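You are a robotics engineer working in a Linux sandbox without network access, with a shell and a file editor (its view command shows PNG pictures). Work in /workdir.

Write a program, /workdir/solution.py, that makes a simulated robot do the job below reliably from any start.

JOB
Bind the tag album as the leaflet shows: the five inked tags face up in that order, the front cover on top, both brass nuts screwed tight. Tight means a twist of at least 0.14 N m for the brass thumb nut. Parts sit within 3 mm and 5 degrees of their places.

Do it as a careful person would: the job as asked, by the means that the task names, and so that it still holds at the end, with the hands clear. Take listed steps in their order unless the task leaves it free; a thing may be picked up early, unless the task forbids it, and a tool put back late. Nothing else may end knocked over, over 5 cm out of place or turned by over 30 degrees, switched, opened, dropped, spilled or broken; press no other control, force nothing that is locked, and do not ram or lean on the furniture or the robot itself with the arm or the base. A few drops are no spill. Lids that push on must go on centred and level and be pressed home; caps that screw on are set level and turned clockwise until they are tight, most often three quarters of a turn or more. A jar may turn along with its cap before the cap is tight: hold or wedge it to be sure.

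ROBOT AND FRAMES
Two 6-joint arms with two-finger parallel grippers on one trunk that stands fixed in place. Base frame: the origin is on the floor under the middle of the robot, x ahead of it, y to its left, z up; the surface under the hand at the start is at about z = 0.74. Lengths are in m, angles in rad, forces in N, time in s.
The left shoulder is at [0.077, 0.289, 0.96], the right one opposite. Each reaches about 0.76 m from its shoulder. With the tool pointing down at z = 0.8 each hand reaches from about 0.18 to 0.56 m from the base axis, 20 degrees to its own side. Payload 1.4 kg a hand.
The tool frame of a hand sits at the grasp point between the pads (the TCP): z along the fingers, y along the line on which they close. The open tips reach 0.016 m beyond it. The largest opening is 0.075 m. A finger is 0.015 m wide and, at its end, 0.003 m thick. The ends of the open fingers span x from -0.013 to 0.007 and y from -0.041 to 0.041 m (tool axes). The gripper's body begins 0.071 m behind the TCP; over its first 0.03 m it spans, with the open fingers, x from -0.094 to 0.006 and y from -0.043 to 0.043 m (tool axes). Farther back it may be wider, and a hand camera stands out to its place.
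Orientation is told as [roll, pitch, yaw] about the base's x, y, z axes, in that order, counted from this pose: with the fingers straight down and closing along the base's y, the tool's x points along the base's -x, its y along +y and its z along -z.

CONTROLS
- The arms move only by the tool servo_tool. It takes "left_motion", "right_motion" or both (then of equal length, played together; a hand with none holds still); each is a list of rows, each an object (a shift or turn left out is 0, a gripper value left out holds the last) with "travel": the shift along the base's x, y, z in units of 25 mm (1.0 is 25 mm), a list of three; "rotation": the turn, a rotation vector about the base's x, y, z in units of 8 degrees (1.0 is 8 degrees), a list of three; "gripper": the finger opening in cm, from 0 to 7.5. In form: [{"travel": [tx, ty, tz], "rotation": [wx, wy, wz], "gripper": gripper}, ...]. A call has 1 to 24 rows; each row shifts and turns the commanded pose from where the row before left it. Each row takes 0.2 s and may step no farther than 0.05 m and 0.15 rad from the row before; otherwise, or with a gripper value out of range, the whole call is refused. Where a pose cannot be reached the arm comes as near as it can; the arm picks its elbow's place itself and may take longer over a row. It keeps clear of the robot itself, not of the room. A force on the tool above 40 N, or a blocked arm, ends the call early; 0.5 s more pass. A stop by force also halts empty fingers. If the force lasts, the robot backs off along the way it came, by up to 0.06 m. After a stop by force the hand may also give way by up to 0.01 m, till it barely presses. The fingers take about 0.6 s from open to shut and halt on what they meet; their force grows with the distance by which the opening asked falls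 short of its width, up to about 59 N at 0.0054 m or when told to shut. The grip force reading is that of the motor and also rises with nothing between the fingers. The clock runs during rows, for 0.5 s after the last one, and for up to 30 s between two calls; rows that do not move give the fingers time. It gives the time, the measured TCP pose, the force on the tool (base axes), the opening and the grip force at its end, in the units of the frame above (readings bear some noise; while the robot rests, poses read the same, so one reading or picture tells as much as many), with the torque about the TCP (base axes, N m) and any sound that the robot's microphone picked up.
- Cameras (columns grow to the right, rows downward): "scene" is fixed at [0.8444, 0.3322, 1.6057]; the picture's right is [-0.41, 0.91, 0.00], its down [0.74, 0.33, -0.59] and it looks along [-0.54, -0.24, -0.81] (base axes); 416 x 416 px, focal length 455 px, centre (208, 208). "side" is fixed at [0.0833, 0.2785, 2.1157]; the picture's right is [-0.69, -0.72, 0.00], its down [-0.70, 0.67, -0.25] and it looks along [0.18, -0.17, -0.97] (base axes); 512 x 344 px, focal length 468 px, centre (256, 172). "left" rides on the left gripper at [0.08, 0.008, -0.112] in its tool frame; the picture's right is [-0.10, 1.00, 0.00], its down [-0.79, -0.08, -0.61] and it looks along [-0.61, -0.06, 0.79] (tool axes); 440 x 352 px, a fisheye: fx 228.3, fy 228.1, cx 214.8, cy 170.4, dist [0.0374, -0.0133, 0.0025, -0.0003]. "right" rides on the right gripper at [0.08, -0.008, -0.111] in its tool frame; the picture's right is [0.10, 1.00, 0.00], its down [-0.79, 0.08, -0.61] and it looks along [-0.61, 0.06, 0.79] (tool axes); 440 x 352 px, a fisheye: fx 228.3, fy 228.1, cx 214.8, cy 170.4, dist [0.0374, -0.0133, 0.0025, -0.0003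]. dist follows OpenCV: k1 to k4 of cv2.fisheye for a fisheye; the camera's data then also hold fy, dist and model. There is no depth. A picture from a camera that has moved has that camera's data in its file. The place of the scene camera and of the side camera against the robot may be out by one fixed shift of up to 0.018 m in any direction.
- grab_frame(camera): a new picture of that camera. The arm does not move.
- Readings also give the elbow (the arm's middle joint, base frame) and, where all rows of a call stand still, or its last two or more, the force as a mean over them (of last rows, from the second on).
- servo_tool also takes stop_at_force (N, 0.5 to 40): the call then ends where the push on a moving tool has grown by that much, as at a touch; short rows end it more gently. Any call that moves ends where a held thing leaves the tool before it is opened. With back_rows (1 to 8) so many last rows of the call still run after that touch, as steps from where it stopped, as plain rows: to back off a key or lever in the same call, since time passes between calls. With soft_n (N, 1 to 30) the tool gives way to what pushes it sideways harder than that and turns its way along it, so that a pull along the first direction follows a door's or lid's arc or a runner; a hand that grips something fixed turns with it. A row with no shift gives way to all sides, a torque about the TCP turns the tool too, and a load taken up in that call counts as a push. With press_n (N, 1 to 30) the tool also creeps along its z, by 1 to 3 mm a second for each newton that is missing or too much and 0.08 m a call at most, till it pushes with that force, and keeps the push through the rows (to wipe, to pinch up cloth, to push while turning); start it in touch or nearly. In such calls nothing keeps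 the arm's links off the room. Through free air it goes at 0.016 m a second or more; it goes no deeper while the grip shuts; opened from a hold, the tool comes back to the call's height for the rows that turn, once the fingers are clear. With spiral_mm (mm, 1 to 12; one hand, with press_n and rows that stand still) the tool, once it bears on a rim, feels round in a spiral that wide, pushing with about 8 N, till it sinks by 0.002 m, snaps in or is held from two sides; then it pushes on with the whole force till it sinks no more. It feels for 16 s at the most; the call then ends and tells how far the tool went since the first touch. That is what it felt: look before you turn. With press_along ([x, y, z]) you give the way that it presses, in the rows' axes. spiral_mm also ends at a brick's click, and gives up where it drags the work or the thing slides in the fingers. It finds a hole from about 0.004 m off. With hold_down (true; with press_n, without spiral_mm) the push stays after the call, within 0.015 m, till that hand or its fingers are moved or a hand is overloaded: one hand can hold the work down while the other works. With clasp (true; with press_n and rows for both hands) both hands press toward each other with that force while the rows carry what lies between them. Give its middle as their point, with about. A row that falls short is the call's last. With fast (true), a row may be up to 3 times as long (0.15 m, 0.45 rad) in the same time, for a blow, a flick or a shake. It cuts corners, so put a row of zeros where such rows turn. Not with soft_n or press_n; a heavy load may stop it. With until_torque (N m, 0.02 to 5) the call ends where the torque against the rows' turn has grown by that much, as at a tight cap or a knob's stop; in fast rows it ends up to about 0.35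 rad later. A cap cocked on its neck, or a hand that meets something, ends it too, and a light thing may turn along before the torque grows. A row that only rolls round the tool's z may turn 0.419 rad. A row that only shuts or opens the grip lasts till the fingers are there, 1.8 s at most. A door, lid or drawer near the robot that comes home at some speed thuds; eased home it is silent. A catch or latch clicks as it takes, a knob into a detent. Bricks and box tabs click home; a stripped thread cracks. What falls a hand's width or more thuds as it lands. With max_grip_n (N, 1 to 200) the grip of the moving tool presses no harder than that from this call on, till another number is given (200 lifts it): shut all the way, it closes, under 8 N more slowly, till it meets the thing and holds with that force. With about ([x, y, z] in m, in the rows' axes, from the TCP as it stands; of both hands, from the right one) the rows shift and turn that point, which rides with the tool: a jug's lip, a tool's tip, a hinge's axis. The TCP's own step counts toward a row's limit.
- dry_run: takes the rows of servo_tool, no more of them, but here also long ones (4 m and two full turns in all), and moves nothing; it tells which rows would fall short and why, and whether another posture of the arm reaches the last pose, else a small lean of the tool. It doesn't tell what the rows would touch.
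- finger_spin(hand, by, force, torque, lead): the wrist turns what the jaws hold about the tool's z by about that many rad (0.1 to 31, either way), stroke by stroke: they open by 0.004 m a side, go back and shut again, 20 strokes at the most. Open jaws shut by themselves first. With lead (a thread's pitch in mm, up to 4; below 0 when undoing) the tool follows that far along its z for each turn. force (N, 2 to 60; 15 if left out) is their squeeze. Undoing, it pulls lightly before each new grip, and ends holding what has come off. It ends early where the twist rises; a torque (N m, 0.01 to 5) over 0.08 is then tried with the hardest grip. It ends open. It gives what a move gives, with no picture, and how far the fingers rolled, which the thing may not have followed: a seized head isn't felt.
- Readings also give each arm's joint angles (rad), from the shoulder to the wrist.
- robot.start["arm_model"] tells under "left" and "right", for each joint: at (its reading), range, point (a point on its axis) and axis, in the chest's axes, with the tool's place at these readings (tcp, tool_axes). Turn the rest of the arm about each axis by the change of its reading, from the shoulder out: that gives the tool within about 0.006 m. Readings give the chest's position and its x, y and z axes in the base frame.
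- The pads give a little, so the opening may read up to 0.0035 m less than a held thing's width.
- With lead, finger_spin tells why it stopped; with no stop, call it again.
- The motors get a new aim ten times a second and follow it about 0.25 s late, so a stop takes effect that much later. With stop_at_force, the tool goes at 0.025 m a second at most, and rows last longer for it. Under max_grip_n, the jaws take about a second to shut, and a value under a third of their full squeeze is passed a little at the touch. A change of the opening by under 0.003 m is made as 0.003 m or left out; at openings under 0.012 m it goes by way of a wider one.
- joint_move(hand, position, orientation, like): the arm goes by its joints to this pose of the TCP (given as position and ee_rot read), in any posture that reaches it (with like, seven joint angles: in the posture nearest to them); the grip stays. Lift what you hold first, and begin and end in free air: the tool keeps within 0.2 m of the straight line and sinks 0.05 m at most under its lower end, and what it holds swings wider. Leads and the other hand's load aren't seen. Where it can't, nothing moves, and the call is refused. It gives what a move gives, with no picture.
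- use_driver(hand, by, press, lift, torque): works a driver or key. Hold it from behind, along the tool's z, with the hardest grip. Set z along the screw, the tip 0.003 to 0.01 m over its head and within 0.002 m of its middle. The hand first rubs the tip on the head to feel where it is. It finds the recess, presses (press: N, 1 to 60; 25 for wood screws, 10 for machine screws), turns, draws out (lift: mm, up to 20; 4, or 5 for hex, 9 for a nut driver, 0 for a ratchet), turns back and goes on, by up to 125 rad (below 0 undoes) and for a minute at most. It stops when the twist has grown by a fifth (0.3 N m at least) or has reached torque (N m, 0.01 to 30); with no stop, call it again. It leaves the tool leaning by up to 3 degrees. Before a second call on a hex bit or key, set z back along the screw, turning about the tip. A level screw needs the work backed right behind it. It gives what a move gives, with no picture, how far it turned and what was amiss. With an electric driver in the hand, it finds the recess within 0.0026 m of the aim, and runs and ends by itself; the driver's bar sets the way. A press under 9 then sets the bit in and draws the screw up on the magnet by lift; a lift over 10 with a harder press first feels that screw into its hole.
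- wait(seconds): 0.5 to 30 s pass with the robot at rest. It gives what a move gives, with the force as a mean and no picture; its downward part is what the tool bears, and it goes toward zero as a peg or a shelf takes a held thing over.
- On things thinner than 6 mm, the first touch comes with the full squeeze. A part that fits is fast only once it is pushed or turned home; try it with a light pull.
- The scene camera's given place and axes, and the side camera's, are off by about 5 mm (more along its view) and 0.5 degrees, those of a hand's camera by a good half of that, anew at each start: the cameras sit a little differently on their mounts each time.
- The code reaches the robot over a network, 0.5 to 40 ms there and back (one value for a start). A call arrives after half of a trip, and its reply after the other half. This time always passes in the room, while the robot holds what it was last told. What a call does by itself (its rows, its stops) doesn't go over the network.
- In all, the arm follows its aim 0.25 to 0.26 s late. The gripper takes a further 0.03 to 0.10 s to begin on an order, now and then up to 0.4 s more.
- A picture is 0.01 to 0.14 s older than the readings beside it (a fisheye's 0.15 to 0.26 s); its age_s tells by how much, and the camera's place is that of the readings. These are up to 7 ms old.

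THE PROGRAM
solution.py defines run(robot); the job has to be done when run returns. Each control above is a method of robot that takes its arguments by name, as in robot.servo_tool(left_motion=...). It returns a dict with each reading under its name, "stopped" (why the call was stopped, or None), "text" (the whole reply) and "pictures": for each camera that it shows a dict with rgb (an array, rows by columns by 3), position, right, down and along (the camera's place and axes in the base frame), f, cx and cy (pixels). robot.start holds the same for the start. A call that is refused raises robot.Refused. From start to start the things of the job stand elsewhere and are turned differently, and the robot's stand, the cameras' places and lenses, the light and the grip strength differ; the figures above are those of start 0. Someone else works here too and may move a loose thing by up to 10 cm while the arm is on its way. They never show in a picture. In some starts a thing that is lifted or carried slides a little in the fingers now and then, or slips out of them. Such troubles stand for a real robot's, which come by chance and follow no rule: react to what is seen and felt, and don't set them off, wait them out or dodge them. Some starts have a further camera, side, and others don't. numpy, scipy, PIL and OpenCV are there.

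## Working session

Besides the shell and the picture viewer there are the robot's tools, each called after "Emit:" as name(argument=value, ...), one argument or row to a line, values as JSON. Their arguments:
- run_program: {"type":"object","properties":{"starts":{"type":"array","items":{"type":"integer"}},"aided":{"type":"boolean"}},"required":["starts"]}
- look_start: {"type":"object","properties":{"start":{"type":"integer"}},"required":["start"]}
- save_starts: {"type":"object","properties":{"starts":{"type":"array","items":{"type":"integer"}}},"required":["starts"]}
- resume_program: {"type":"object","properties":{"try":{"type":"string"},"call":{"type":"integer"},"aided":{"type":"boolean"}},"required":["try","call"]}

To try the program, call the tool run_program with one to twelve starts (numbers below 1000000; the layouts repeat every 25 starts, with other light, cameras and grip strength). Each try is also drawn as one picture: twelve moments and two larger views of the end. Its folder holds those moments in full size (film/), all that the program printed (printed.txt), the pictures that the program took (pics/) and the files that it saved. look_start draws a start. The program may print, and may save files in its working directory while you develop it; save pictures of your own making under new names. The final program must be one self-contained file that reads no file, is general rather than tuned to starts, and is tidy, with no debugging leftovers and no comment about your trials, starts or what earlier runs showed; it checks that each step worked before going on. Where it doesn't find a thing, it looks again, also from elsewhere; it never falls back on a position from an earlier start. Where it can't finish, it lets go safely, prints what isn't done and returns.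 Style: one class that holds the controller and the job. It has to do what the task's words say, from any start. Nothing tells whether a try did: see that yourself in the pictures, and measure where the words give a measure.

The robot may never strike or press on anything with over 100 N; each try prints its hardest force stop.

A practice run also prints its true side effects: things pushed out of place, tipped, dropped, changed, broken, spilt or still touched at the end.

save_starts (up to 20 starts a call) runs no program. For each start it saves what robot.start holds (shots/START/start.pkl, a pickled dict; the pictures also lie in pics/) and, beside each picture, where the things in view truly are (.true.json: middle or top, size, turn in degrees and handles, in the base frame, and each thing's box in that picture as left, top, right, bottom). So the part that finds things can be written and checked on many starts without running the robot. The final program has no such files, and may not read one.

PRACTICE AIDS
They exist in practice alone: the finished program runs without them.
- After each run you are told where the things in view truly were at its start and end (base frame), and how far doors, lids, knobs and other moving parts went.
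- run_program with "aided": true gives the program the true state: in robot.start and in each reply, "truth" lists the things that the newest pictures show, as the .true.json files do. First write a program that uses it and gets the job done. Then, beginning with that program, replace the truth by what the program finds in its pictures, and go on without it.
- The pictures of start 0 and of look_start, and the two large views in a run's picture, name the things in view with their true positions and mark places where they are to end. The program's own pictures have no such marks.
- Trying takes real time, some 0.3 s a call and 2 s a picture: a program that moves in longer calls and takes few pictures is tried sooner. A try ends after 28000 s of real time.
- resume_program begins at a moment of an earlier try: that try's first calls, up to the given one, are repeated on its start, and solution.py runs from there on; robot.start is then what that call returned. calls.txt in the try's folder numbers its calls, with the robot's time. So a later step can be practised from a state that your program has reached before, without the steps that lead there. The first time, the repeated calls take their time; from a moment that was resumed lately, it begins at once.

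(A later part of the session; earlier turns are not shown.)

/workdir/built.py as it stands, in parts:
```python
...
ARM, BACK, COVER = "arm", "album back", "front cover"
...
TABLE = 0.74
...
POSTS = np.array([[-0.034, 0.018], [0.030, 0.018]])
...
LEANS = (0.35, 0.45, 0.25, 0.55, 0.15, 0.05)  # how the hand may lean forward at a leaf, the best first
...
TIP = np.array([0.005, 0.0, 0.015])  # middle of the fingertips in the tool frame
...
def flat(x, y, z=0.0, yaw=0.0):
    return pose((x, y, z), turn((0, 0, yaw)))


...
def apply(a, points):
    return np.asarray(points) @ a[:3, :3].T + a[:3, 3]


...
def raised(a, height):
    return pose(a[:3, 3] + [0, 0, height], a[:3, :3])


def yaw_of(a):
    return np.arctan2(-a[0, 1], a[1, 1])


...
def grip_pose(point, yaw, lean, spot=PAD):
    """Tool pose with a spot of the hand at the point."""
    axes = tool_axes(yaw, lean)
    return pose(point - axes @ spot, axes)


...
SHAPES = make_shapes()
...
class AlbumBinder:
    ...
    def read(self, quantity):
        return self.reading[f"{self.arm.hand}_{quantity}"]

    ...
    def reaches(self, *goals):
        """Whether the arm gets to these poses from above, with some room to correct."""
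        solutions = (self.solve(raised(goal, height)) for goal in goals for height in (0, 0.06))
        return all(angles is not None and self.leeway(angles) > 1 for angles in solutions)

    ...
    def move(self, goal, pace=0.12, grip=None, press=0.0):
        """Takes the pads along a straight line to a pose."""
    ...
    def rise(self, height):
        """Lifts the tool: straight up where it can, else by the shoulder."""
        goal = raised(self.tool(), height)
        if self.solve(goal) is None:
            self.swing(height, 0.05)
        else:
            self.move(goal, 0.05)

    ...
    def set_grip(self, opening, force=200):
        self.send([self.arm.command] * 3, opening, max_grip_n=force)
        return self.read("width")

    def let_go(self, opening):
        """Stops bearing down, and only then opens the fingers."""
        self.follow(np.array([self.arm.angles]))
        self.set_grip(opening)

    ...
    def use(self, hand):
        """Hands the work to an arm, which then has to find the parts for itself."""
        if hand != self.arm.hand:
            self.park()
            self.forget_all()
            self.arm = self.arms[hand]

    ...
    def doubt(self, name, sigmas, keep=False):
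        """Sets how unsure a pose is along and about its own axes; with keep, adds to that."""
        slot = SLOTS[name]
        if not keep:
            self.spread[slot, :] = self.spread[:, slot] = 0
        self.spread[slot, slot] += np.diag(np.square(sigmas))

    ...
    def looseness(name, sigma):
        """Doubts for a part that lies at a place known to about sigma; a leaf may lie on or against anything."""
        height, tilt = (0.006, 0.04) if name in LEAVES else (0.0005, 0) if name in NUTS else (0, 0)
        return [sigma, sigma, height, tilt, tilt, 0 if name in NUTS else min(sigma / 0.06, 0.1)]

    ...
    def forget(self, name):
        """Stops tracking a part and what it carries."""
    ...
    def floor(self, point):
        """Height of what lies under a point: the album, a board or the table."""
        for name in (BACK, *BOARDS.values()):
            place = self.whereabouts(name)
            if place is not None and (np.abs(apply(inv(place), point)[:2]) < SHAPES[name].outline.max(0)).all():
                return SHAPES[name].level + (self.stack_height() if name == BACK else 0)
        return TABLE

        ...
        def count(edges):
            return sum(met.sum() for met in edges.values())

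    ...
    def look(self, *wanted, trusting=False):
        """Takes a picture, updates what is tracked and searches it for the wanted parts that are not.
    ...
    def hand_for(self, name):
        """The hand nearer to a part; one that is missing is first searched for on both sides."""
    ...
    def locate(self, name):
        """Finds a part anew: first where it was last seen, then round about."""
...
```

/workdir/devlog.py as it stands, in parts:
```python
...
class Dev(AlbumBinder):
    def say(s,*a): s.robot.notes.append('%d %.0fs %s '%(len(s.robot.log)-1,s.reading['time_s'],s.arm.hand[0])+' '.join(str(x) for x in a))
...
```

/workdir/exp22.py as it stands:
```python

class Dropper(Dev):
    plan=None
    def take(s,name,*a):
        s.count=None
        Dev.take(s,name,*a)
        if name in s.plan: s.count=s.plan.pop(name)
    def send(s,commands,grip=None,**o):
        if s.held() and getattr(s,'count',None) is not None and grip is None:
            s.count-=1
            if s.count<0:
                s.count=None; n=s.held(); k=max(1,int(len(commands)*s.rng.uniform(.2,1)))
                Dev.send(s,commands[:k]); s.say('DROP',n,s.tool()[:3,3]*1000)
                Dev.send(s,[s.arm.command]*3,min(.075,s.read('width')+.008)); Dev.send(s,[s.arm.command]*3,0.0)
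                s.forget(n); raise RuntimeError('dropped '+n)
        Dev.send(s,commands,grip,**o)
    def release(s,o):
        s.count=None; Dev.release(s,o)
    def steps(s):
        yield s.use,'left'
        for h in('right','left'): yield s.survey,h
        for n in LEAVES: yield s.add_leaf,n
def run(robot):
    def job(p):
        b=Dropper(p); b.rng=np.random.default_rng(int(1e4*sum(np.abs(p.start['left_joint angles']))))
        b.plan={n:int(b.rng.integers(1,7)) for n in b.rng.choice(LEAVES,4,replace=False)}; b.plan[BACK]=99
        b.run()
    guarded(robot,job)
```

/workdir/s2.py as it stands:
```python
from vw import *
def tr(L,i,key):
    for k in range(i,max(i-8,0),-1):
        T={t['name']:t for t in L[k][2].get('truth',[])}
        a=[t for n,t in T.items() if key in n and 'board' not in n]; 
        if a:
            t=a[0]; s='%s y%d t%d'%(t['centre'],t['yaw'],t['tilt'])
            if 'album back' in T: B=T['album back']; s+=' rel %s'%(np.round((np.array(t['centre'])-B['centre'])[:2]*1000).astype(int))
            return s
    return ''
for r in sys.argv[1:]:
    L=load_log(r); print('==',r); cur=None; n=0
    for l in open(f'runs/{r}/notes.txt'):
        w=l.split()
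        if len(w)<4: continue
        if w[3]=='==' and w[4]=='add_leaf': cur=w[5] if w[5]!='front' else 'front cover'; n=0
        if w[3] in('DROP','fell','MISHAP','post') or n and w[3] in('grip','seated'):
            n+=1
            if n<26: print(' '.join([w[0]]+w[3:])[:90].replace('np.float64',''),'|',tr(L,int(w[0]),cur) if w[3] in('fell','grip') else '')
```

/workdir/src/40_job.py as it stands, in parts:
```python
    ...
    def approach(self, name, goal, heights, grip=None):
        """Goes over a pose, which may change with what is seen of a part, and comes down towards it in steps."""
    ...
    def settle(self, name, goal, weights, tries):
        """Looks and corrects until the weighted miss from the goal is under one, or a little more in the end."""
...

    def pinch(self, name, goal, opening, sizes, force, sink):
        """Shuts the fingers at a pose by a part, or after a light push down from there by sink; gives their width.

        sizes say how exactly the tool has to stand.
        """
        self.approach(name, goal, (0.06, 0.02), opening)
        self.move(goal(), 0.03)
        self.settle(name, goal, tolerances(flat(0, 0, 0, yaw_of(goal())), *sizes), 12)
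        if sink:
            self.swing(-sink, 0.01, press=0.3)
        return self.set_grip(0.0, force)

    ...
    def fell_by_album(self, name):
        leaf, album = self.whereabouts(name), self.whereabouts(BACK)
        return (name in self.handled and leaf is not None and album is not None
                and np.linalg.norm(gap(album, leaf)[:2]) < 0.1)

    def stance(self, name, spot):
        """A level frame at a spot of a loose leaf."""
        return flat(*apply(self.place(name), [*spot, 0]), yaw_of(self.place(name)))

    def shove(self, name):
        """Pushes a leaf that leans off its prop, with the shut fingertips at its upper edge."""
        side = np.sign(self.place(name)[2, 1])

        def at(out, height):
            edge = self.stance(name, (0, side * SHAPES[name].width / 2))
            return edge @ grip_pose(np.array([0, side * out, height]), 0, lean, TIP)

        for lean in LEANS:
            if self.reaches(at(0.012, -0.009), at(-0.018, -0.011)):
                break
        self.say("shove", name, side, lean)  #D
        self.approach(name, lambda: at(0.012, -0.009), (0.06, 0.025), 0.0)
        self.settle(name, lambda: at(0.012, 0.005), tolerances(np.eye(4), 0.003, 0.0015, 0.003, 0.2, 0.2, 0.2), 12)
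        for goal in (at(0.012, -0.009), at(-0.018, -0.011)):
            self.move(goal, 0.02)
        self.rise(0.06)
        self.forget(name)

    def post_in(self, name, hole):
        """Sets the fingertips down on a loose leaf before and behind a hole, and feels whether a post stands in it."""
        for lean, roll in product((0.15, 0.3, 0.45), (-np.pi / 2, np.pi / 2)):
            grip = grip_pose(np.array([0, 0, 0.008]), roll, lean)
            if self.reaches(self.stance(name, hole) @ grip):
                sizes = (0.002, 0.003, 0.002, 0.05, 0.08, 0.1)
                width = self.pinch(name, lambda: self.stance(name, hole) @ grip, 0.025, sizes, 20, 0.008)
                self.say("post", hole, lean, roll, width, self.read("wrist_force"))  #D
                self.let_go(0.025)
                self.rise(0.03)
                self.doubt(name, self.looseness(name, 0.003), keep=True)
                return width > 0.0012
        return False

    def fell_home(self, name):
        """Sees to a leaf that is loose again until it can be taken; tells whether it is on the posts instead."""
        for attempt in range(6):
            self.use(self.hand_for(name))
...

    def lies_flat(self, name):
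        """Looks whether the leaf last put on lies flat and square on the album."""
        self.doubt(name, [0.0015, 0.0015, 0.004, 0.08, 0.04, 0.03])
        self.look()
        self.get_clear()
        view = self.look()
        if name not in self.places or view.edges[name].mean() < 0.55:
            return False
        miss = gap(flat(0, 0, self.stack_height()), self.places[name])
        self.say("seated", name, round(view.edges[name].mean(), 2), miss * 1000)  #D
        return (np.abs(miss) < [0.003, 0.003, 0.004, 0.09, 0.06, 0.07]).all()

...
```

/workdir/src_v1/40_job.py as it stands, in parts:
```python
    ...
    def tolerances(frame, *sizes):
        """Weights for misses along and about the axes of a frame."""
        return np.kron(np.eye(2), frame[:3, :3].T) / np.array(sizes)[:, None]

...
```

View /workdir/v/a.png

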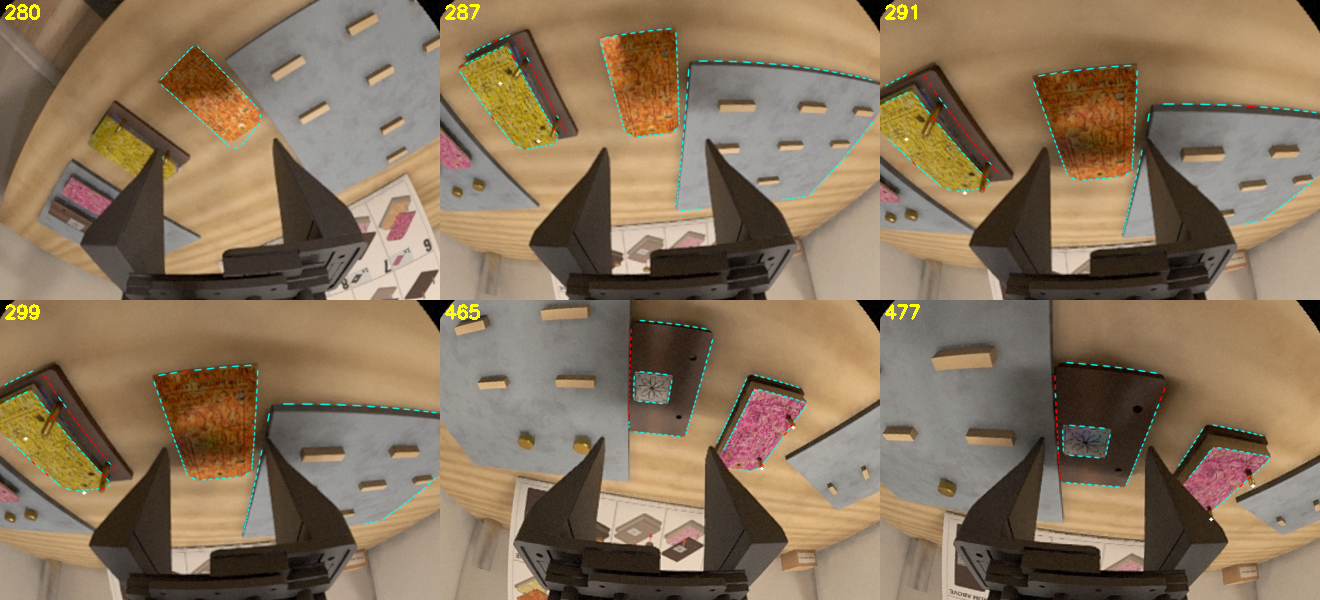

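```bash
cd /workdir && python - <<'E'
p='src/40_job.py'; s=open(p).read()
def between(a,b,new):
    global s
    i=s.index(a); j=s.index(b,i); s=s[:i]+new+s[j:]
between('    def stance(self','    def lies_flat','''    def stance(self, name, spot):
        """A level frame at a spot of a loose leaf."""
        return flat(*apply(self.place(name), [*spot, 0]), yaw_of(self.place(name)))

    def shove(self, name, spot, start, end):
        """Takes the shut fingertips down to one point and on to another, both counted from a spot of a loose leaf."""
        def at(point):
            return self.stance(name, spot) @ grip_pose(np.array(point), 0, lean, TIP)

        for lean in LEANS:
            if self.reaches(at(start), at(end)):
                break
        self.say("shove", name, spot, lean)  #D
        self.approach(name, lambda: at(start), (0.06, 0.025), 0.0)
        self.settle(name, lambda: raised(at(start), 0.014), tolerances(np.eye(4), 0.003, 0.0015, 0.003, 0.2, 0.2, 0.2), 12)
        for goal in (at(start), at(end)):
            self.move(goal, 0.02)
        self.rise(0.06)
        self.forget(name)

    def post_in(self, name, hole):
        """Sets the fingertips down on a loose leaf before and behind a hole, and feels whether a post stands in it.

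        The fingers stand with an upright side towards the leaf's edge, so as to miss a post that is just beyond it.
        """
        for roll, lean in ((-np.pi / 2, 0.1), (-np.pi / 2, 0.2), (np.pi / 2, 0.7), (np.pi / 2, 0.6)):
            grip = grip_pose(np.array([0, 0, 0.004]), roll, lean, TIP)
            if self.reaches(self.stance(name, hole) @ grip):
                sizes = (0.0015, 0.003, 0.002, 0.05, 0.08, 0.1)
                width = self.pinch(name, lambda: self.stance(name, hole) @ grip, 0.025, sizes, 20, 0.007)
                self.say("post", hole, lean, round(roll, 1), width, self.read("wrist_force"))  #D
                self.let_go(0.025)
                self.rise(0.03)
                self.doubt(name, self.looseness(name, 0.003), keep=True)
                return width > 0.002
        return False

    def fell_home(self, name):
        """Sees to a leaf that is loose again until it can be taken; tells whether it is on the posts instead.

        One that leans is shoved off its prop; one with no room for a finger at its side is dragged clear.
        """
        half = SHAPES[name].width / 2
        for attempt in range(6):
            self.use(self.hand_for(name))
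            self.locate(name)
            place = self.place(name)
            level, upper = abs(place[2, 1]) < 0.26, np.sign(place[2, 1])
            walls = [side for side in (-1, 1) if self.floor(place[:3, 3]) == TABLE and place[2, 1] * side < 0.08
                     and self.floor(apply(place, [0, side * (half + 0.01), 0])) > TABLE]
            self.say("fell", name, self.fell_by_album(name), walls, self.place(name)[2, :2] * 100, self.place(name)[:3, 3] * 1000)  #D
            if self.fell_by_album(name) and (level or attempt % 3 == 2) and all(self.post_in(name, at) for at in POSTS):
                return True
            if not level:
                self.shove(name, (0, upper * half), (0, 0.012 * upper, -0.009), (0, -0.018 * upper, -0.011))
            elif walls and attempt < 3:
                self.shove(name, (0, 0), (0, 0, -0.005), (0.025, -0.02 * sum(walls), -0.005))
            else:
                return False
        raise RuntimeError(f"the {name} does not lie level")

''')
open(p,'w').write(s)
E
export OMP_NUM_THREADS=1; python mk.py exp22.py && python -c "import solution"
```

```text
(no output)
```

Emit:
run_program(
  starts=[11,16,22,9,13,30],
  aided=true,
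)

```text
start 11: the program ran to its end; ended at 821 s after 558 calls; force stops 0; side effects: none; picture: runs/038_start11/film.png
truly, at the start (base frame, m): album back middle [0.465, -0.083, 0.755], turned 97.0 degrees; blue album tag middle [0.342, 0.143, 0.757], turned -88.0 degrees; green album tag middle [0.48, 0.149, 0.757], turned -88.0 degrees; yellow album tag middle [0.346, 0.057, 0.757], turned -88.0 degrees; orange album tag middle [0.338, 0.229, 0.757], turned -88.0 degrees; pink album tag middle [0.348, -0.285, 0.757], turned -94.0 degrees; album front cover middle [0.342, -0.371, 0.758], turned -94.0 degrees; brass thumb nut middle [0.446, -0.294, 0.754], turned 54.0 degrees; brass thumb nut middle [0.455, -0.368, 0.754], turned 86.0 degrees; album cover board middle [0.404, -0.375, 0.748], turned -94.0 degrees; album tag board middle [0.404, 0.146, 0.748], turned -88.0 degrees; album leaflet middle [0.699, -0.141, 0.873], turned -102.0 degrees
truly, at the end (base frame, m): album back middle [0.375, -0.07, 0.755], turned -88.0 degrees; blue album tag middle [0.376, -0.07, 0.747], turned -88.0 degrees; green album tag middle [0.376, -0.07, 0.749], turned -88.0 degrees; yellow album tag middle [0.376, -0.07, 0.752], turned -88.0 degrees; orange album tag middle [0.375, -0.07, 0.754], turned -88.0 degrees; pink album tag middle [0.375, -0.07, 0.756], turned -88.0 degrees; album front cover middle [0.375, -0.069, 0.76], turned -88.0 degrees; brass thumb nut middle [0.446, -0.294, 0.754], turned 54.0 degrees; brass thumb nut middle [0.455, -0.368, 0.754], turned 86.0 degrees; album cover board middle [0.404, -0.375, 0.748], turned -94.0 degrees; album tag board middle [0.404, 0.146, 0.748], turned -88.0 degrees; album leaflet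 middle [0.699, -0.141, 0.873], turned -102.0 degrees
Mishap: dropped green tag.
Mishap: the right arm stopped early (stopped in row 7 (right hand): the held thing left the tool; the commanded pose is now the measured one).
Mishap: dropped yellow tag.
Mishap: dropped pink tag.
Mishap: dropped front cover.
Not done: first nut, second nut.
calls 559 pictures 218 cpu 34

start 16: the program ran to its end; ended at 1068 s after 778 calls; force stops 0; side effects: none; picture: runs/038_start16/film.png
truly, at the start (base frame, m): album back middle [0.314, -0.032, 0.755], turned -13.0 degrees; blue album tag middle [0.298, 0.26, 0.757], turned -116.0 degrees; green album tag middle [0.421, 0.198, 0.757], turned -116.0 degrees; yellow album tag middle [0.259, 0.183, 0.757], turned -116.0 degrees; orange album tag middle [0.336, 0.337, 0.757], turned -116.0 degrees; pink album tag middle [0.32, -0.182, 0.757], turned -86.0 degrees; album front cover middle [0.327, -0.268, 0.758], turned -86.0 degrees; brass thumb nut middle [0.432, -0.18, 0.754], turned 94.0 degrees; brass thumb nut middle [0.437, -0.25, 0.754], turned 94.0 degrees; album tag board middle [0.353, 0.232, 0.748], turned -116.0 degrees; album cover board middle [0.388, -0.264, 0.748], turned -86.0 degrees; album leaflet middle [0.661, -0.107, 0.873], turned -95.0 degrees
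truly, at the end (base frame, m): album back middle [0.365, -0.01, 0.755], turned -92.0 degrees; blue album tag middle [0.365, -0.01, 0.747], turned -92.0 degrees; green album tag middle [0.365, -0.01, 0.749], turned -92.0 degrees; yellow album tag middle [0.365, -0.01, 0.752], turned -92.0 degrees; orange album tag middle [0.365, -0.01, 0.754], turned -92.0 degrees; pink album tag middle [0.365, -0.01, 0.756], turned -92.0 degrees; album front cover middle [0.364, -0.01, 0.76], turned -92.0 degrees; brass thumb nut middle [0.432, -0.18, 0.754], turned 94.0 degrees; brass thumb nut middle [0.438, -0.25, 0.754], turned 94.0 degrees; album tag board middle [0.353, 0.232, 0.748], turned -116.0 degrees; album cover board middle [0.388, -0.264, 0.748], turned -86.0 degrees
Mishap: dropped green tag.
Mishap: dropped yellow tag.
Mishap: dropped orange tag.
Mishap: dropped front cover.
Mishap: the fingers missed the front cover.
Mishap: the hand does not come to rest at the front cover.
Mishap: the front cover is out of reach.
Mishap: the front cover is no longer where it was.
Mishap: the hand does not come to rest at the front cover.
Not done: first nut, second nut.
calls 779 pictures 319 cpu 59

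start 22: the program ran to its end; ended at 563 s after 349 calls; force stops 0; side effects: none; picture: runs/038_start22/film.png
truly, at the start (base frame, m): album back middle [0.52, 0.007, 0.755], turned 87.0 degrees; blue album tag middle [0.419, 0.263, 0.757], turned -88.0 degrees; green album tag middle [0.556, 0.267, 0.757], turned -88.0 degrees; yellow album tag middle [0.421, 0.177, 0.757], turned -88.0 degrees; orange album tag middle [0.416, 0.349, 0.757], turned -88.0 degrees; pink album tag middle [0.395, -0.147, 0.757], turned -85.0 degrees; album front cover middle [0.402, -0.232, 0.758], turned -85.0 degrees; brass thumb nut middle [0.496, -0.148, 0.754], turned -101.0 degrees; brass thumb nut middle [0.513, -0.213, 0.754], turned 95.0 degrees; album tag board middle [0.481, 0.265, 0.748], turned -88.0 degrees; album cover board middle [0.464, -0.227, 0.748], turned -85.0 degrees
truly, at the end (base frame, m): album back middle [0.382, -0.003, 0.755], turned -88.0 degrees; blue album tag middle [0.347, -0.036, 0.747], turned 83.0 degrees; green album tag middle [0.556, 0.267, 0.757], turned -88.0 degrees; yellow album tag middle [0.421, 0.177, 0.757], turned -88.0 degrees; orange album tag middle [0.416, 0.349, 0.757], turned -88.0 degrees; pink album tag middle [0.395, -0.147, 0.757], turned -85.0 degrees; album front cover middle [0.402, -0.232, 0.758], turned -85.0 degrees; brass thumb nut middle [0.496, -0.148, 0.754], turned -101.0 degrees; brass thumb nut middle [0.513, -0.213, 0.754], turned 95.0 degrees; album tag board middle [0.481, 0.265, 0.748], turned -88.0 degrees; album cover board middle [0.464, -0.227, 0.748], turned -85.0 degrees
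Mishap: dropped blue tag.
Mishap: the blue tag is not where it was.
Mishap: the blue tag is no longer where it was.
Mishap: the blue tag is nowhere to be seen.
Mishap: the blue tag is nowhere to be seen.
Mishap: the blue tag is nowhere to be seen.
Mishap: the blue tag is nowhere to be seen.
Mishap: the blue tag is nowhere to be seen.
Mishap: the blue tag is nowhere to be seen.
Mishap: the blue tag is nowhere to be seen.
Not done: blue tag, green tag, yellow tag, orange tag, pink tag, front cover, first nut, second nut.
calls 350 pictures 149 cpu 45

start 9: the program ran to its end; ended at 798 s after 514 calls; force stops 0; side effects: none; picture: runs/038_start9/film.png
truly, at the start (base frame, m): album back middle [0.548, 0.065, 0.755], turned 122.0 degrees; blue album tag middle [0.457, 0.311, 0.757], turned -86.0 degrees; green album tag middle [0.595, 0.32, 0.757], turned -86.0 degrees; yellow album tag middle [0.463, 0.225, 0.757], turned -86.0 degrees; orange album tag middle [0.451, 0.397, 0.757], turned -86.0 degrees; pink album tag middle [0.468, -0.114, 0.757], turned -108.0 degrees; album front cover middle [0.441, -0.195, 0.758], turned -108.0 degrees; brass thumb nut middle [0.572, -0.154, 0.754], turned 72.0 degrees; brass thumb nut middle [0.551, -0.221, 0.754], turned 72.0 degrees; album tag board middle [0.519, 0.315, 0.748], turned -86.0 degrees; album cover board middle [0.5, -0.215, 0.748], turned -108.0 degrees
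truly, at the end (base frame, m): album back middle [0.387, -0.004, 0.755], turned -84.0 degrees; blue album tag middle [0.387, -0.004, 0.747], turned -84.0 degrees; green album tag middle [0.387, -0.004, 0.75], turned -84.0 degrees; yellow album tag middle [0.387, -0.004, 0.752], turned -84.0 degrees; orange album tag middle [0.207, -0.061, 0.047], turned -21.0 degrees; pink album tag middle [0.468, -0.114, 0.757], turned -108.0 degrees; album front cover middle [0.441, -0.195, 0.758], turned -108.0 degrees; brass thumb nut middle [0.572, -0.154, 0.754], turned 72.0 degrees; brass thumb nut middle [0.551, -0.221, 0.754], turned 72.0 degrees; album cover board middle [0.5, -0.215, 0.748], turned -108.0 degrees; album tag board middle [0.519, 0.315, 0.748], turned -86.0 degrees
Mishap: dropped blue tag.
Mishap: dropped green tag.
Mishap: dropped yellow tag.
Mishap: dropped orange tag.
Mishap: the orange tag is out of reach.
Mishap: the orange tag is not where it was.
Mishap: the orange tag is no longer where it was.
Mishap: the orange tag is nowhere to be seen.
Mishap: the orange tag is nowhere to be seen.
Mishap: the orange tag is nowhere to be seen.
Mishap: the orange tag is nowhere to be seen.
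Mishap: the orange tag is nowhere to be seen.
Mishap: the orange tag is nowhere to be seen.
Not done: orange tag, pink tag, front cover, first nut, second nut.
calls 515 pictures 204 cpu 41

start 13: the program ran to its end; ended at 1022 s after 686 calls; force stops 0; side effects: none; picture: runs/038_start13/film.png
truly, at the start (base frame, m): album back middle [0.465, -0.056, 0.755], turned 58.0 degrees; blue album tag middle [0.401, 0.201, 0.757], turned -107.0 degrees; green album tag middle [0.533, 0.161, 0.757], turned -107.0 degrees; yellow album tag middle [0.376, 0.118, 0.757], turned -107.0 degrees; orange album tag middle [0.426, 0.283, 0.757], turned -107.0 degrees; pink album tag middle [0.439, -0.218, 0.757], turned -100.0 degrees; album front cover middle [0.423, -0.303, 0.758], turned -100.0 degrees; brass thumb nut middle [0.562, -0.264, 0.754], turned 156.0 degrees; brass thumb nut middle [0.535, -0.313, 0.754], turned 80.0 degrees; album cover board middle [0.484, -0.314, 0.748], turned -100.0 degrees; album tag board middle [0.46, 0.183, 0.748], turned -107.0 degrees
truly, at the end (base frame, m): album back middle [0.375, -0.028, 0.755], turned -78.0 degrees; blue album tag middle [0.374, -0.028, 0.747], turned -78.0 degrees; green album tag middle [0.374, -0.028, 0.75], turned -78.0 degrees; yellow album tag middle [0.374, -0.028, 0.752], turned -78.0 degrees; orange album tag middle [0.334, -0.221, 0.751], turned -68.0 degrees; pink album tag middle [0.438, -0.218, 0.757], turned -100.0 degrees; album front cover middle [0.423, -0.303, 0.758], turned -100.0 degrees; brass thumb nut middle [0.562, -0.264, 0.754], turned 156.0 degrees; brass thumb nut middle [0.535, -0.313, 0.754], turned 80.0 degrees; album cover board middle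 [0.484, -0.314, 0.748], turned -100.0 degrees; album tag board middle [0.46, 0.183, 0.748], turned -107.0 degrees
Mishap: dropped green tag.
Mishap: dropped orange tag.
Mishap: the fingers missed the orange tag.
Mishap: the hand does not come to rest at the orange tag.
Mishap: the hand does not come to rest at the orange tag.
Mishap: the fingers missed the orange tag.
Mishap: the orange tag is not where it was.
Mishap: the orange tag is not where it was.
Mishap: the orange tag is no longer where it was.
Mishap: the orange tag is nowhere to be seen.
Mishap: the orange tag is nowhere to be seen.
Not done: orange tag, pink tag, front cover, first nut, second nut.
calls 687 pictures 268 cpu 39

start 30: the program ran to its end; ended at 867 s after 662 calls; force stops 0; side effects: none; picture: runs/038_start30/film.png
truly, at the start (base frame, m): album back middle [0.394, -0.055, 0.755], turned -101.0 degrees; blue album tag middle [0.348, 0.189, 0.757], turned -79.0 degrees; green album tag middle [0.483, 0.217, 0.757], turned -79.0 degrees; yellow album tag middle [0.365, 0.105, 0.757], turned -79.0 degrees; orange album tag middle [0.331, 0.274, 0.757], turned -79.0 degrees; pink album tag middle [0.37, -0.242, 0.757], turned -97.0 degrees; album front cover middle [0.36, -0.327, 0.758], turned -97.0 degrees; brass thumb nut middle [0.481, -0.261, 0.754], turned 83.0 degrees; brass thumb nut middle [0.483, -0.315, 0.754], turned 160.0 degrees; album cover board middle [0.422, -0.335, 0.748], turned -97.0 degrees; album tag board middle [0.408, 0.202, 0.748], turned -79.0 degrees; album leaflet middle [0.696, -0.079, 0.873], turned -85.0 degrees
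truly, at the end (base frame, m): album back middle [0.383, -0.033, 0.755], turned -91.0 degrees; blue album tag middle [0.384, -0.033, 0.747], turned -91.0 degrees; green album tag middle [0.384, -0.033, 0.749], turned -91.0 degrees; yellow album tag middle [0.383, -0.033, 0.752], turned -91.0 degrees; orange album tag middle [0.383, -0.033, 0.754], turned -91.0 degrees; pink album tag middle [0.383, -0.033, 0.756], turned -91.0 degrees; album front cover middle [0.383, -0.033, 0.76], turned -91.0 degrees; brass thumb nut middle [0.481, -0.261, 0.754], turned 83.0 degrees; brass thumb nut middle [0.483, -0.315, 0.754], turned 160.0 degrees; album cover board middle [0.422, -0.335, 0.748], turned -97.0 degrees; album tag board middle [0.408, 0.202, 0.748], turned -79.0 degrees
Mishap: dropped blue tag.
Mishap: dropped green tag.
Mishap: dropped yellow tag.
Mishap: dropped front cover.
Not done: first nut, second nut.
calls 663 pictures 276 cpu 33
```

```bash
cd /workdir && export OMP_NUM_THREADS=1 && sed -i "s/'MISHAP','post')/'MISHAP','post','shove')/; s/if n<26/if n<18/" s2.py; python s2.py 038_start22 | cut -c1-140 | head -12;  python s2.py 038_start9 | cut -c1-140 | grep -A9 "DROP orange"; python s2.py 038_start13 | cut -c1-140 | grep -A17 "DROP orange"; python s2.py 038_start16 | cut -c1-140 | grep -A17 "DROP front"; grep -h " post " runs/038_*/notes.txt | awk '{print $(NF-5), $(NF-4), $(NF-3)}' | sort | uniq -c
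```

```text
== 038_start22
105 DROP blue tag [367.8 -19.9 822.1] | 
107 MISHAP dropped blue tag | 
112 fell blue tag True [] [ 0.9 50.5] [375.6 -5.7 760.1] | [0.379, -0.007, 0.761] y-90 t32 rel [-4  0]
112 shove blue tag (0, 0.027) 0.35 | 
124 fell blue tag True [] [-1.3 -0.4] [375.7 -18.4 751.3] | [0.38, -0.019, 0.747] y-89 t0 rel [ -3 -12]
134 post [-0. 0.] 0.7 1.6 0.0 [-0.8, -0.5, 4.5] | 
143 MISHAP the blue tag is not where it was | 
157 MISHAP the blue tag is no longer where it was | 
184 MISHAP the blue tag is nowhere to be seen | 
211 MISHAP the blue tag is nowhere to be seen | 
238 MISHAP the blue tag is nowhere to be seen | 
304 DROP orange tag [381.5 -9.2 785.1] | 
306 MISHAP dropped orange tag | 
312 fell orange tag True [] [-1.6 0.2] [379.9 -25.9 759.2] | [0.392, -0.018, 0.754] y-83 t0 rel [  5 -13]
320 post [-0. 0.] 0.7 1.6 0.0 [-1.8, -1.6, 2.9] | 
327 MISHAP the orange tag is out of reach | 
331 fell orange tag True [] [ 5. -43.5] [414.4 7.2 761.6] | [0.392, -0.042, 0.845] y-136 t35 rel [  5 -38]
331 shove orange tag (0, -0.027) 0.35 | 
334 MISHAP the orange tag is not where it was | 
349 MISHAP the orange tag is no longer where it was | 
376 MISHAP the orange tag is nowhere to be seen | 
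302 DROP orange tag [372.5 -52.9 784.4] | 
304 MISHAP dropped orange tag | 
310 fell orange tag True [1] [ 5.9 -16.8] [367.3 -98.6 755.6] | [0.369, -0.077, 0.754] y-96 t0 rel [  0 -18]
318 post [-0. 0.] 0.7 1.6 0.0 [-2.1, -1.6, 4.9] | 
321 shove orange tag (0, 0) 0.35 | 
333 fell orange tag True [1] [0.9 0.4] [ 386.1 -109.8 757.1] | [0.381, -0.08, 0.754] y-95 t0 rel [  5 -19]
341 post [-0. 0.] 0.7 1.6 0.0 [-2.6, -1.7, 6.0] | 
344 shove orange tag (0, 0) 0.35 | 
356 fell orange tag True [] [-0.9 36.4] [ 398.6 -131. 753.8] | [0.394, -0.097, 0.751] y-89 t21 rel [ 18 -36]
364 post [-0. 0.] 0.7 1.6 0.0 [-1.4, -0.9, 2.3] | 
367 shove orange tag (0, 0.027) 0.35 | 
382 fell orange tag True [] [-0.4 26.8] [ 394.3 -143.7 752.2] | [0.392, -0.111, 0.749] y-91 t17 rel [ 15 -46]
382 shove orange tag (0, 0.027) 0.35 | 
394 fell orange tag False [] [-0.9 24.1] [ 393.3 -151.9 750.8] | [0.393, -0.12, 0.748] y-91 t15 rel [ 15 -53]
409 grip orange tag 0.0 6.8 | [0.393, -0.102, 0.744] y-89 t7 rel [ 17 -53]
409 MISHAP the fingers missed the orange tag | 
414 fell orange tag True [] [-3. 13.2] [ 387.8 -130. 749.7] | [0.393, -0.101, 0.747] y-89 t12 rel [ 17 -52]
467 DROP front cover [384.4 -52.7 818.3] | 
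469 MISHAP dropped front cover | 
474 fell front cover True [] [ 1.1 35.5] [380. -76.6 760.2] | [0.358, -0.054, 0.754] y-90 t25 rel [ -5 -40]
474 shove front cover (0, 0.029) 0.35 | 
486 fell front cover True [] [-1. 37.3] [371. -97.7 759.9] | [0.359, -0.07, 0.746] y-91 t6 rel [ -4 -56]
486 shove front cover (0, 0.029) 0.35 | 
500 fell front cover True [] [-5.9 14.6] [368.9 -93.3 762.2] | [0.359, -0.071, 0.746] y-91 t6 rel [ -4 -57]
510 post [-0. 0.] 0.7 1.6 0.0 [-0.5, -0.7, 1.3] | 
529 grip front cover 0.0 13.9 | [0.359, -0.071, 0.746] y-91 t6 rel [ -4 -57]
529 MISHAP the fingers missed the front cover | 
534 fell front cover True [] [-11.7 13.3] [368. -93.3 762.2] | [0.359, -0.072, 0.742] y-90 t0 rel [ -4 -58]
546 post [-0. 0.] 0.7 1.6 0.0 [-2.1, -0.9, 1.8] | 
582 MISHAP the hand does not come to rest at the front cover | 
587 fell front cover False [] [-3. 19.1] [ 697.9 -220.7 762.7] | [0.359, -0.072, 0.742] y-90 t0 rel [ -4 -58]
596 MISHAP the front cover is out of reach | 
600 fell front cover False [] [ 5.7 -10.9] [ 716.6 -194.6 759.3] | [0.359, -0.072, 0.742] y-90 t0 rel [ -4 -58]
610 MISHAP the front cover is no longer where it was | 
      2 0.1 -1.6 0.0036
      1 0.1 -1.6 0.0039
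     30 0.7 1.6 0.0
      9 0.7 1.6 0.0036
      2 0.7 1.6 0.0037
```

```bash
cd /workdir && python - <<'E'
p='src/40_job.py'; s=open(p).read()
def rep(a,b):
    global s
    assert s.count(a)==1,(s.count(a),a); s=s.replace(a,b)
def between(a,b,new):
    global s
    i=s.index(a); j=s.index(b,i); s=s[:i]+new+s[j:]
rep('''        self.rise(0.06)
        self.forget(name)

    def post_in''','''        self.rise(0.06)

    def post_in''')
between('    def post_in(self','    def lies_flat','''    def post_in(self, name, hole):
        """Shuts the fingers just over a loose leaf's hole to feel whether a post stands in it.

        They stand with an upright side towards the leaf's edge, so as to miss a post that is just beyond it.
        """
        for roll, lean in ((-np.pi / 2, 0.1), (-np.pi / 2, 0.2), (np.pi / 2, 0.7), (np.pi / 2, 0.6)):
            grip = grip_pose(np.array([0, 0, 0.004]), roll, lean, TIP)
            if self.reaches(self.stance(name, hole) @ grip):
                sizes = (0.0015, 0.003, 0.0015, 0.05, 0.08, 0.1)
                found = self.pinch(name, lambda: self.stance(name, hole) @ grip, 0.025, sizes, 20) > 0.0015
                self.say("post", hole, lean, round(roll, 1), self.read("width"), self.read("wrist_force"))  #D
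                if found:
                    self.set_grip(0.025)
                self.rise(0.03)
                return found
        return False

    def fell_home(self, name):
        """Sees to a leaf that is loose again until it can be taken; tells whether it is on the posts instead.

        One that leans is shoved off its prop, one with no room for a finger at its side is dragged clear, and one
        that has caught on the posts is pressed down.
        """
        half = SHAPES[name].width / 2
        for attempt in range(6):
            self.use(self.hand_for(name))
            self.forget(BACK)
            self.locate(name)
            self.look(BACK)
            place, on_album = self.place(name), BACK not in self.places and self.fell_by_album(name)
            slope, upper = abs(place[2, 1]), np.sign(place[2, 1])
            walls = [side for side in (-1, 1) if not on_album and self.floor(place[:3, 3]) == TABLE
                     and self.floor(apply(place, [0, side * (half + 0.01), 0])) > TABLE]
            self.say("fell", name, on_album, walls, self.place(name)[2, :2] * 100, self.place(name)[:3, 3] * 1000)  #D
            if on_album and (slope < 0.26 or attempt % 3 == 2) and all(self.post_in(name, hole) for hole in POSTS):
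                self.shove(name, POSTS.mean(0), (0, 0, 0), (0, 0, -0.007))
                return True
            if slope > 0.26:
                self.shove(name, (0, upper * half), (0, 0.012 * upper, -0.009), (0, -0.018 * upper, -0.011))
            elif walls and attempt < 4:
                self.shove(name, (0, 0), (0, 0, -0.005), (0.025, -0.025 * sum(walls), -0.007))
            else:
                return False
        raise RuntimeError(f"the {name} does not lie level")

''')
rep("def pinch(self, name, goal, opening, sizes, force, sink):","def pinch(self, name, goal, opening, sizes, force, sink=0.0):")
open(p,'w').write(s)
E
export OMP_NUM_THREADS=1; python mk.py exp22.py && python -c "import solution"
```

```text
(no output)
```

Emit:
run_program(
  starts=[16,22,9,13,33,46],
  aided=true,
)

```text
start 16: the program ran to its end; ended at 997 s after 791 calls; force stops 0; side effects: none; picture: runs/039_start16/film.png
truly, at the start (base frame, m): album back middle [0.314, -0.032, 0.755], turned -13.0 degrees; blue album tag middle [0.298, 0.26, 0.757], turned -116.0 degrees; green album tag middle [0.421, 0.198, 0.757], turned -116.0 degrees; yellow album tag middle [0.259, 0.183, 0.757], turned -116.0 degrees; orange album tag middle [0.336, 0.337, 0.757], turned -116.0 degrees; pink album tag middle [0.32, -0.182, 0.757], turned -86.0 degrees; album front cover middle [0.327, -0.268, 0.758], turned -86.0 degrees; brass thumb nut middle [0.432, -0.18, 0.754], turned 94.0 degrees; brass thumb nut middle [0.437, -0.25, 0.754], turned 94.0 degrees; album tag board middle [0.353, 0.232, 0.748], turned -116.0 degrees; album cover board middle [0.388, -0.264, 0.748], turned -86.0 degrees; album leaflet middle [0.661, -0.107, 0.873], turned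 -95.0 degrees
truly, at the end (base frame, m): album back middle [0.356, -0.015, 0.755], turned -89.0 degrees; blue album tag middle [0.357, -0.014, 0.747], turned -89.0 degrees; green album tag middle [0.357, -0.014, 0.749], turned -89.0 degrees; yellow album tag middle [0.357, -0.014, 0.752], turned -89.0 degrees; orange album tag middle [0.356, -0.015, 0.754], turned -89.0 degrees; pink album tag middle [0.356, -0.015, 0.756], turned -89.0 degrees; album front cover middle [0.356, -0.015, 0.76], turned -89.0 degrees; brass thumb nut middle [0.432, -0.18, 0.754], turned 94.0 degrees; brass thumb nut middle [0.438, -0.25, 0.754], turned 94.0 degrees; album tag board middle [0.353, 0.232, 0.748], turned -116.0 degrees; album cover board middle [0.388, -0.264, 0.748], turned -86.0 degrees; album leaflet middle [0.661, -0.107, 0.873], turned -95.0 degrees
Mishap: dropped green tag.
Mishap: dropped yellow tag.
Mishap: dropped orange tag.
Mishap: the right arm stopped early (stopped in row 4 (right hand): the held thing left the tool; the commanded pose is now the measured one).
Mishap: the right arm stopped early (stopped in row 7 (right hand): the held thing left the tool; the commanded pose is now the measured one).
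Mishap: dropped front cover.
Not done: first nut, second nut.
calls 792 pictures 348 cpu 46

start 22: the program ran to its end; ended at 1680 s after 1274 calls; force stops 0; side effects: none; picture: runs/039_start22/film.png
truly, at the start (base frame, m): album back middle [0.52, 0.007, 0.755], turned 87.0 degrees; blue album tag middle [0.419, 0.263, 0.757], turned -88.0 degrees; green album tag middle [0.556, 0.267, 0.757], turned -88.0 degrees; yellow album tag middle [0.421, 0.177, 0.757], turned -88.0 degrees; orange album tag middle [0.416, 0.349, 0.757], turned -88.0 degrees; pink album tag middle [0.395, -0.147, 0.757], turned -85.0 degrees; album front cover middle [0.402, -0.232, 0.758], turned -85.0 degrees; brass thumb nut middle [0.496, -0.148, 0.754], turned -101.0 degrees; brass thumb nut middle [0.513, -0.213, 0.754], turned 95.0 degrees; album tag board middle [0.481, 0.265, 0.748], turned -88.0 degrees; album cover board middle [0.464, -0.227, 0.748], turned -85.0 degrees
truly, at the end (base frame, m): album back middle [0.374, 0.002, 0.755], turned -87.0 degrees; blue album tag middle [0.375, 0.003, 0.747], turned -87.0 degrees; green album tag middle [0.374, 0.003, 0.749], turned -87.0 degrees; yellow album tag middle [0.374, 0.003, 0.752], turned -87.0 degrees; orange album tag middle [0.374, 0.003, 0.754], turned -87.0 degrees; pink album tag middle [0.374, 0.002, 0.756], turned -87.0 degrees; album front cover middle [0.374, 0.002, 0.76], turned -87.0 degrees; brass thumb nut middle [0.496, -0.148, 0.754], turned -101.0 degrees; brass thumb nut middle [0.513, -0.213, 0.754], turned 95.0 degrees; album cover board middle [0.464, -0.227, 0.748], turned -85.0 degrees; album tag board middle [0.489, 0.265, 0.748], turned -87.0 degrees
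Mishap: a pose is out of the right arm's reach.
Mishap: dropped blue tag.
Mishap: dropped green tag.
Mishap: dropped orange tag.
Mishap: the hand does not come to rest at the orange tag.
Mishap: the hand does not come to rest at the orange tag.
Mishap: the hand does not come to rest at the orange tag.
Mishap: the hand does not come to rest at the orange tag.
Mishap: the hand does not come to rest at the orange tag.
Mishap: the hand does not come to rest at the orange tag.
Mishap: the hand does not come to rest at the orange tag.
Mishap: dropped pink tag.
Not done: first nut, second nut.
calls 1275 pictures 563 cpu 77

start 9: the program ran to its end; ended at 604 s after 468 calls; force stops 0; side effects: none; picture: runs/039_start9/film.png
truly, at the start (base frame, m): album back middle [0.548, 0.065, 0.755], turned 122.0 degrees; blue album tag middle [0.457, 0.311, 0.757], turned -86.0 degrees; green album tag middle [0.595, 0.32, 0.757], turned -86.0 degrees; yellow album tag middle [0.463, 0.225, 0.757], turned -86.0 degrees; orange album tag middle [0.451, 0.397, 0.757], turned -86.0 degrees; pink album tag middle [0.468, -0.114, 0.757], turned -108.0 degrees; album front cover middle [0.441, -0.195, 0.758], turned -108.0 degrees; brass thumb nut middle [0.572, -0.154, 0.754], turned 72.0 degrees; brass thumb nut middle [0.551, -0.221, 0.754], turned 72.0 degrees; album tag board middle [0.519, 0.315, 0.748], turned -86.0 degrees; album cover board middle [0.5, -0.215, 0.748], turned -108.0 degrees
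truly, at the end (base frame, m): album back middle [0.388, 0.045, 0.755], turned -95.0 degrees; blue album tag middle [0.389, 0.045, 0.747], turned -95.0 degrees; green album tag middle [0.389, 0.045, 0.749], turned -95.0 degrees; yellow album tag middle [0.388, 0.045, 0.752], turned -95.0 degrees; orange album tag middle [0.389, 0.045, 0.754], turned -95.0 degrees; pink album tag middle [0.388, 0.045, 0.756], turned -95.0 degrees; album front cover middle [0.388, 0.045, 0.76], turned -95.0 degrees; brass thumb nut middle [0.572, -0.154, 0.754], turned 72.0 degrees; brass thumb nut middle [0.551, -0.221, 0.754], turned 72.0 degrees; album cover board middle [0.5, -0.215, 0.748], turned -108.0 degrees; album tag board middle [0.519, 0.315, 0.748], turned -86.0 degrees
Mishap: dropped blue tag.
Mishap: dropped green tag.
Mishap: the left arm stopped early (stopped in row 11 (left hand): the held thing left the tool; the commanded pose is now the measured one).
Mishap: dropped yellow tag.
Mishap: dropped orange tag.
Not done: first nut, second nut.
calls 469 pictures 198 cpu 28

start 13: the program ran to its end; ended at 739 s after 536 calls; force stops 0; side effects: none; picture: runs/039_start13/film.png
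truly, at the start (base frame, m): album back middle [0.465, -0.056, 0.755], turned 58.0 degrees; blue album tag middle [0.401, 0.201, 0.757], turned -107.0 degrees; green album tag middle [0.533, 0.161, 0.757], turned -107.0 degrees; yellow album tag middle [0.376, 0.118, 0.757], turned -107.0 degrees; orange album tag middle [0.426, 0.283, 0.757], turned -107.0 degrees; pink album tag middle [0.439, -0.218, 0.757], turned -100.0 degrees; album front cover middle [0.423, -0.303, 0.758], turned -100.0 degrees; brass thumb nut middle [0.562, -0.264, 0.754], turned 156.0 degrees; brass thumb nut middle [0.535, -0.313, 0.754], turned 80.0 degrees; album cover board middle [0.484, -0.314, 0.748], turned -100.0 degrees; album tag board middle [0.46, 0.183, 0.748], turned -107.0 degrees
truly, at the end (base frame, m): album back middle [0.4, -0.063, 0.755], turned -77.0 degrees; blue album tag middle [0.4, -0.063, 0.747], turned -77.0 degrees; green album tag middle [0.4, -0.063, 0.749], turned -77.0 degrees; yellow album tag middle [0.399, -0.063, 0.752], turned -77.0 degrees; orange album tag middle [0.399, -0.063, 0.754], turned -77.0 degrees; pink album tag middle [0.399, -0.063, 0.756], turned -77.0 degrees; album front cover middle [0.399, -0.063, 0.76], turned -77.0 degrees; brass thumb nut middle [0.562, -0.264, 0.754], turned 156.0 degrees; brass thumb nut middle [0.535, -0.313, 0.754], turned 80.0 degrees; album cover board middle [0.484, -0.314, 0.748], turned -100.0 degrees; album tag board middle [0.46, 0.183, 0.748], turned -107.0 degrees
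Mishap: dropped green tag.
Mishap: the hand does not come to rest at the green tag.
Mishap: dropped orange tag.
Mishap: dropped pink tag.
Mishap: dropped front cover.
Not done: first nut, second nut.
calls 537 pictures 231 cpu 34

start 33: the program ran to its end; ended at 1086 s after 837 calls; force stops 0; side effects: none; picture: runs/039_start33/film.png
truly, at the start (base frame, m): album back middle [0.411, 0.06, 0.755], turned 80.0 degrees; blue album tag middle [0.345, 0.26, 0.757], turned -86.0 degrees; green album tag middle [0.483, 0.268, 0.757], turned -86.0 degrees; yellow album tag middle [0.35, 0.174, 0.757], turned -86.0 degrees; orange album tag middle [0.339, 0.345, 0.757], turned -86.0 degrees; pink album tag middle [0.373, -0.163, 0.757], turned -89.0 degrees; album front cover middle [0.374, -0.249, 0.758], turned -89.0 degrees; brass thumb nut middle [0.485, -0.167, 0.754], turned 91.0 degrees; brass thumb nut middle [0.491, -0.218, 0.754], turned 152.0 degrees; album tag board middle [0.407, 0.264, 0.748], turned -86.0 degrees; album cover board middle [0.436, -0.248, 0.748], turned -89.0 degrees
truly, at the end (base frame, m): album back middle [0.359, -0.04, 0.755], turned -97.0 degrees; blue album tag middle [0.358, -0.039, 0.747], turned -97.0 degrees; green album tag middle [0.358, -0.04, 0.749], turned -97.0 degrees; yellow album tag middle [0.358, -0.04, 0.752], turned -97.0 degrees; orange album tag middle [0.358, -0.04, 0.754], turned -97.0 degrees; pink album tag middle [0.358, -0.04, 0.756], turned -97.0 degrees; album front cover middle [0.358, -0.04, 0.76], turned -97.0 degrees; brass thumb nut middle [0.485, -0.167, 0.754], turned 91.0 degrees; brass thumb nut middle [0.491, -0.218, 0.754], turned 152.0 degrees; album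 tag board middle [0.407, 0.264, 0.748], turned -86.0 degrees; album cover board middle [0.436, -0.248, 0.748], turned -89.0 degrees
Mishap: dropped yellow tag.
Mishap: the right arm stopped early (stopped in row 6 (right hand): the held thing left the tool; the commanded pose is now the measured one).
Mishap: dropped orange tag.
Mishap: dropped pink tag.
Mishap: the right arm stopped early (stopped in row 8 (right hand): the held thing left the tool; the commanded pose is now the measured one).
Mishap: the right arm stopped early (stopped in row 7 (right hand): the held thing left the tool; the commanded pose is now the measured one).
Mishap: the hand does not come to rest at the album back.
Mishap: the right arm stopped early (stopped in row 1 (right hand): the held thing left the tool; the commanded pose is now the measured one).
Mishap: dropped front cover.
Not done: first nut, second nut.
calls 838 pictures 363 cpu 49

start 46: the program ran to its end; ended at 516 s after 382 calls; force stops 0; side effects: none; picture: runs/039_start46/film.png
truly, at the start (base frame, m): album back middle [0.39, 0.081, 0.755], turned 31.0 degrees; blue album tag middle [0.406, 0.329, 0.757], turned -103.0 degrees; green album tag middle [0.541, 0.299, 0.757], turned -103.0 degrees; yellow album tag middle [0.388, 0.245, 0.757], turned -103.0 degrees; orange album tag middle [0.425, 0.413, 0.757], turned -103.0 degrees; pink album tag middle [0.419, -0.094, 0.757], turned -93.0 degrees; album front cover middle [0.415, -0.18, 0.758], turned -93.0 degrees; brass thumb nut middle [0.531, -0.105, 0.754], turned 87.0 degrees; brass thumb nut middle [0.545, -0.168, 0.754], turned 119.0 degrees; album tag board middle [0.467, 0.316, 0.748], turned -103.0 degrees; album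 cover board middle [0.477, -0.182, 0.748], turned -93.0 degrees
truly, at the end (base frame, m): album back middle [0.373, 0.037, 0.755], turned -91.0 degrees; blue album tag middle [0.375, 0.026, 0.747], turned -91.0 degrees; green album tag middle [0.541, 0.299, 0.757], turned -103.0 degrees; yellow album tag middle [0.388, 0.245, 0.757], turned -103.0 degrees; orange album tag middle [0.425, 0.413, 0.757], turned -103.0 degrees; pink album tag middle [0.419, -0.094, 0.757], turned -93.0 degrees; album front cover middle [0.415, -0.18, 0.758], turned -93.0 degrees; brass thumb nut middle [0.531, -0.105, 0.754], turned 87.0 degrees; brass thumb nut middle [0.545, -0.168, 0.754], turned 119.0 degrees; album tag board middle [0.467, 0.316, 0.748], turned -103.0 degrees; album cover board middle [0.477, -0.182, 0.748], turned -93.0 degrees
Mishap: dropped blue tag.
Mishap: the left arm stopped early (stopped in row 7 (left hand): the held thing left the tool; the commanded pose is now the measured one).
Mishap: the left arm stopped early (stopped in row 12 (left hand): the held thing left the tool; the commanded pose is now the measured one).
Mishap: the right arm stopped early (stopped in row 4 (right hand): the held thing left the tool; the commanded pose is now the measured one).
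Mishap: the blue tag is out of reach.
Mishap: the blue tag is out of reach.
Mishap: the blue tag is out of reach.
Mishap: the blue tag is out of reach.
Mishap: the blue tag is out of reach.
Mishap: the blue tag is out of reach.
Not done: blue tag, green tag, yellow tag, orange tag, pink tag, front cover, first nut, second nut.
calls 383 pictures 154 cpu 28
```

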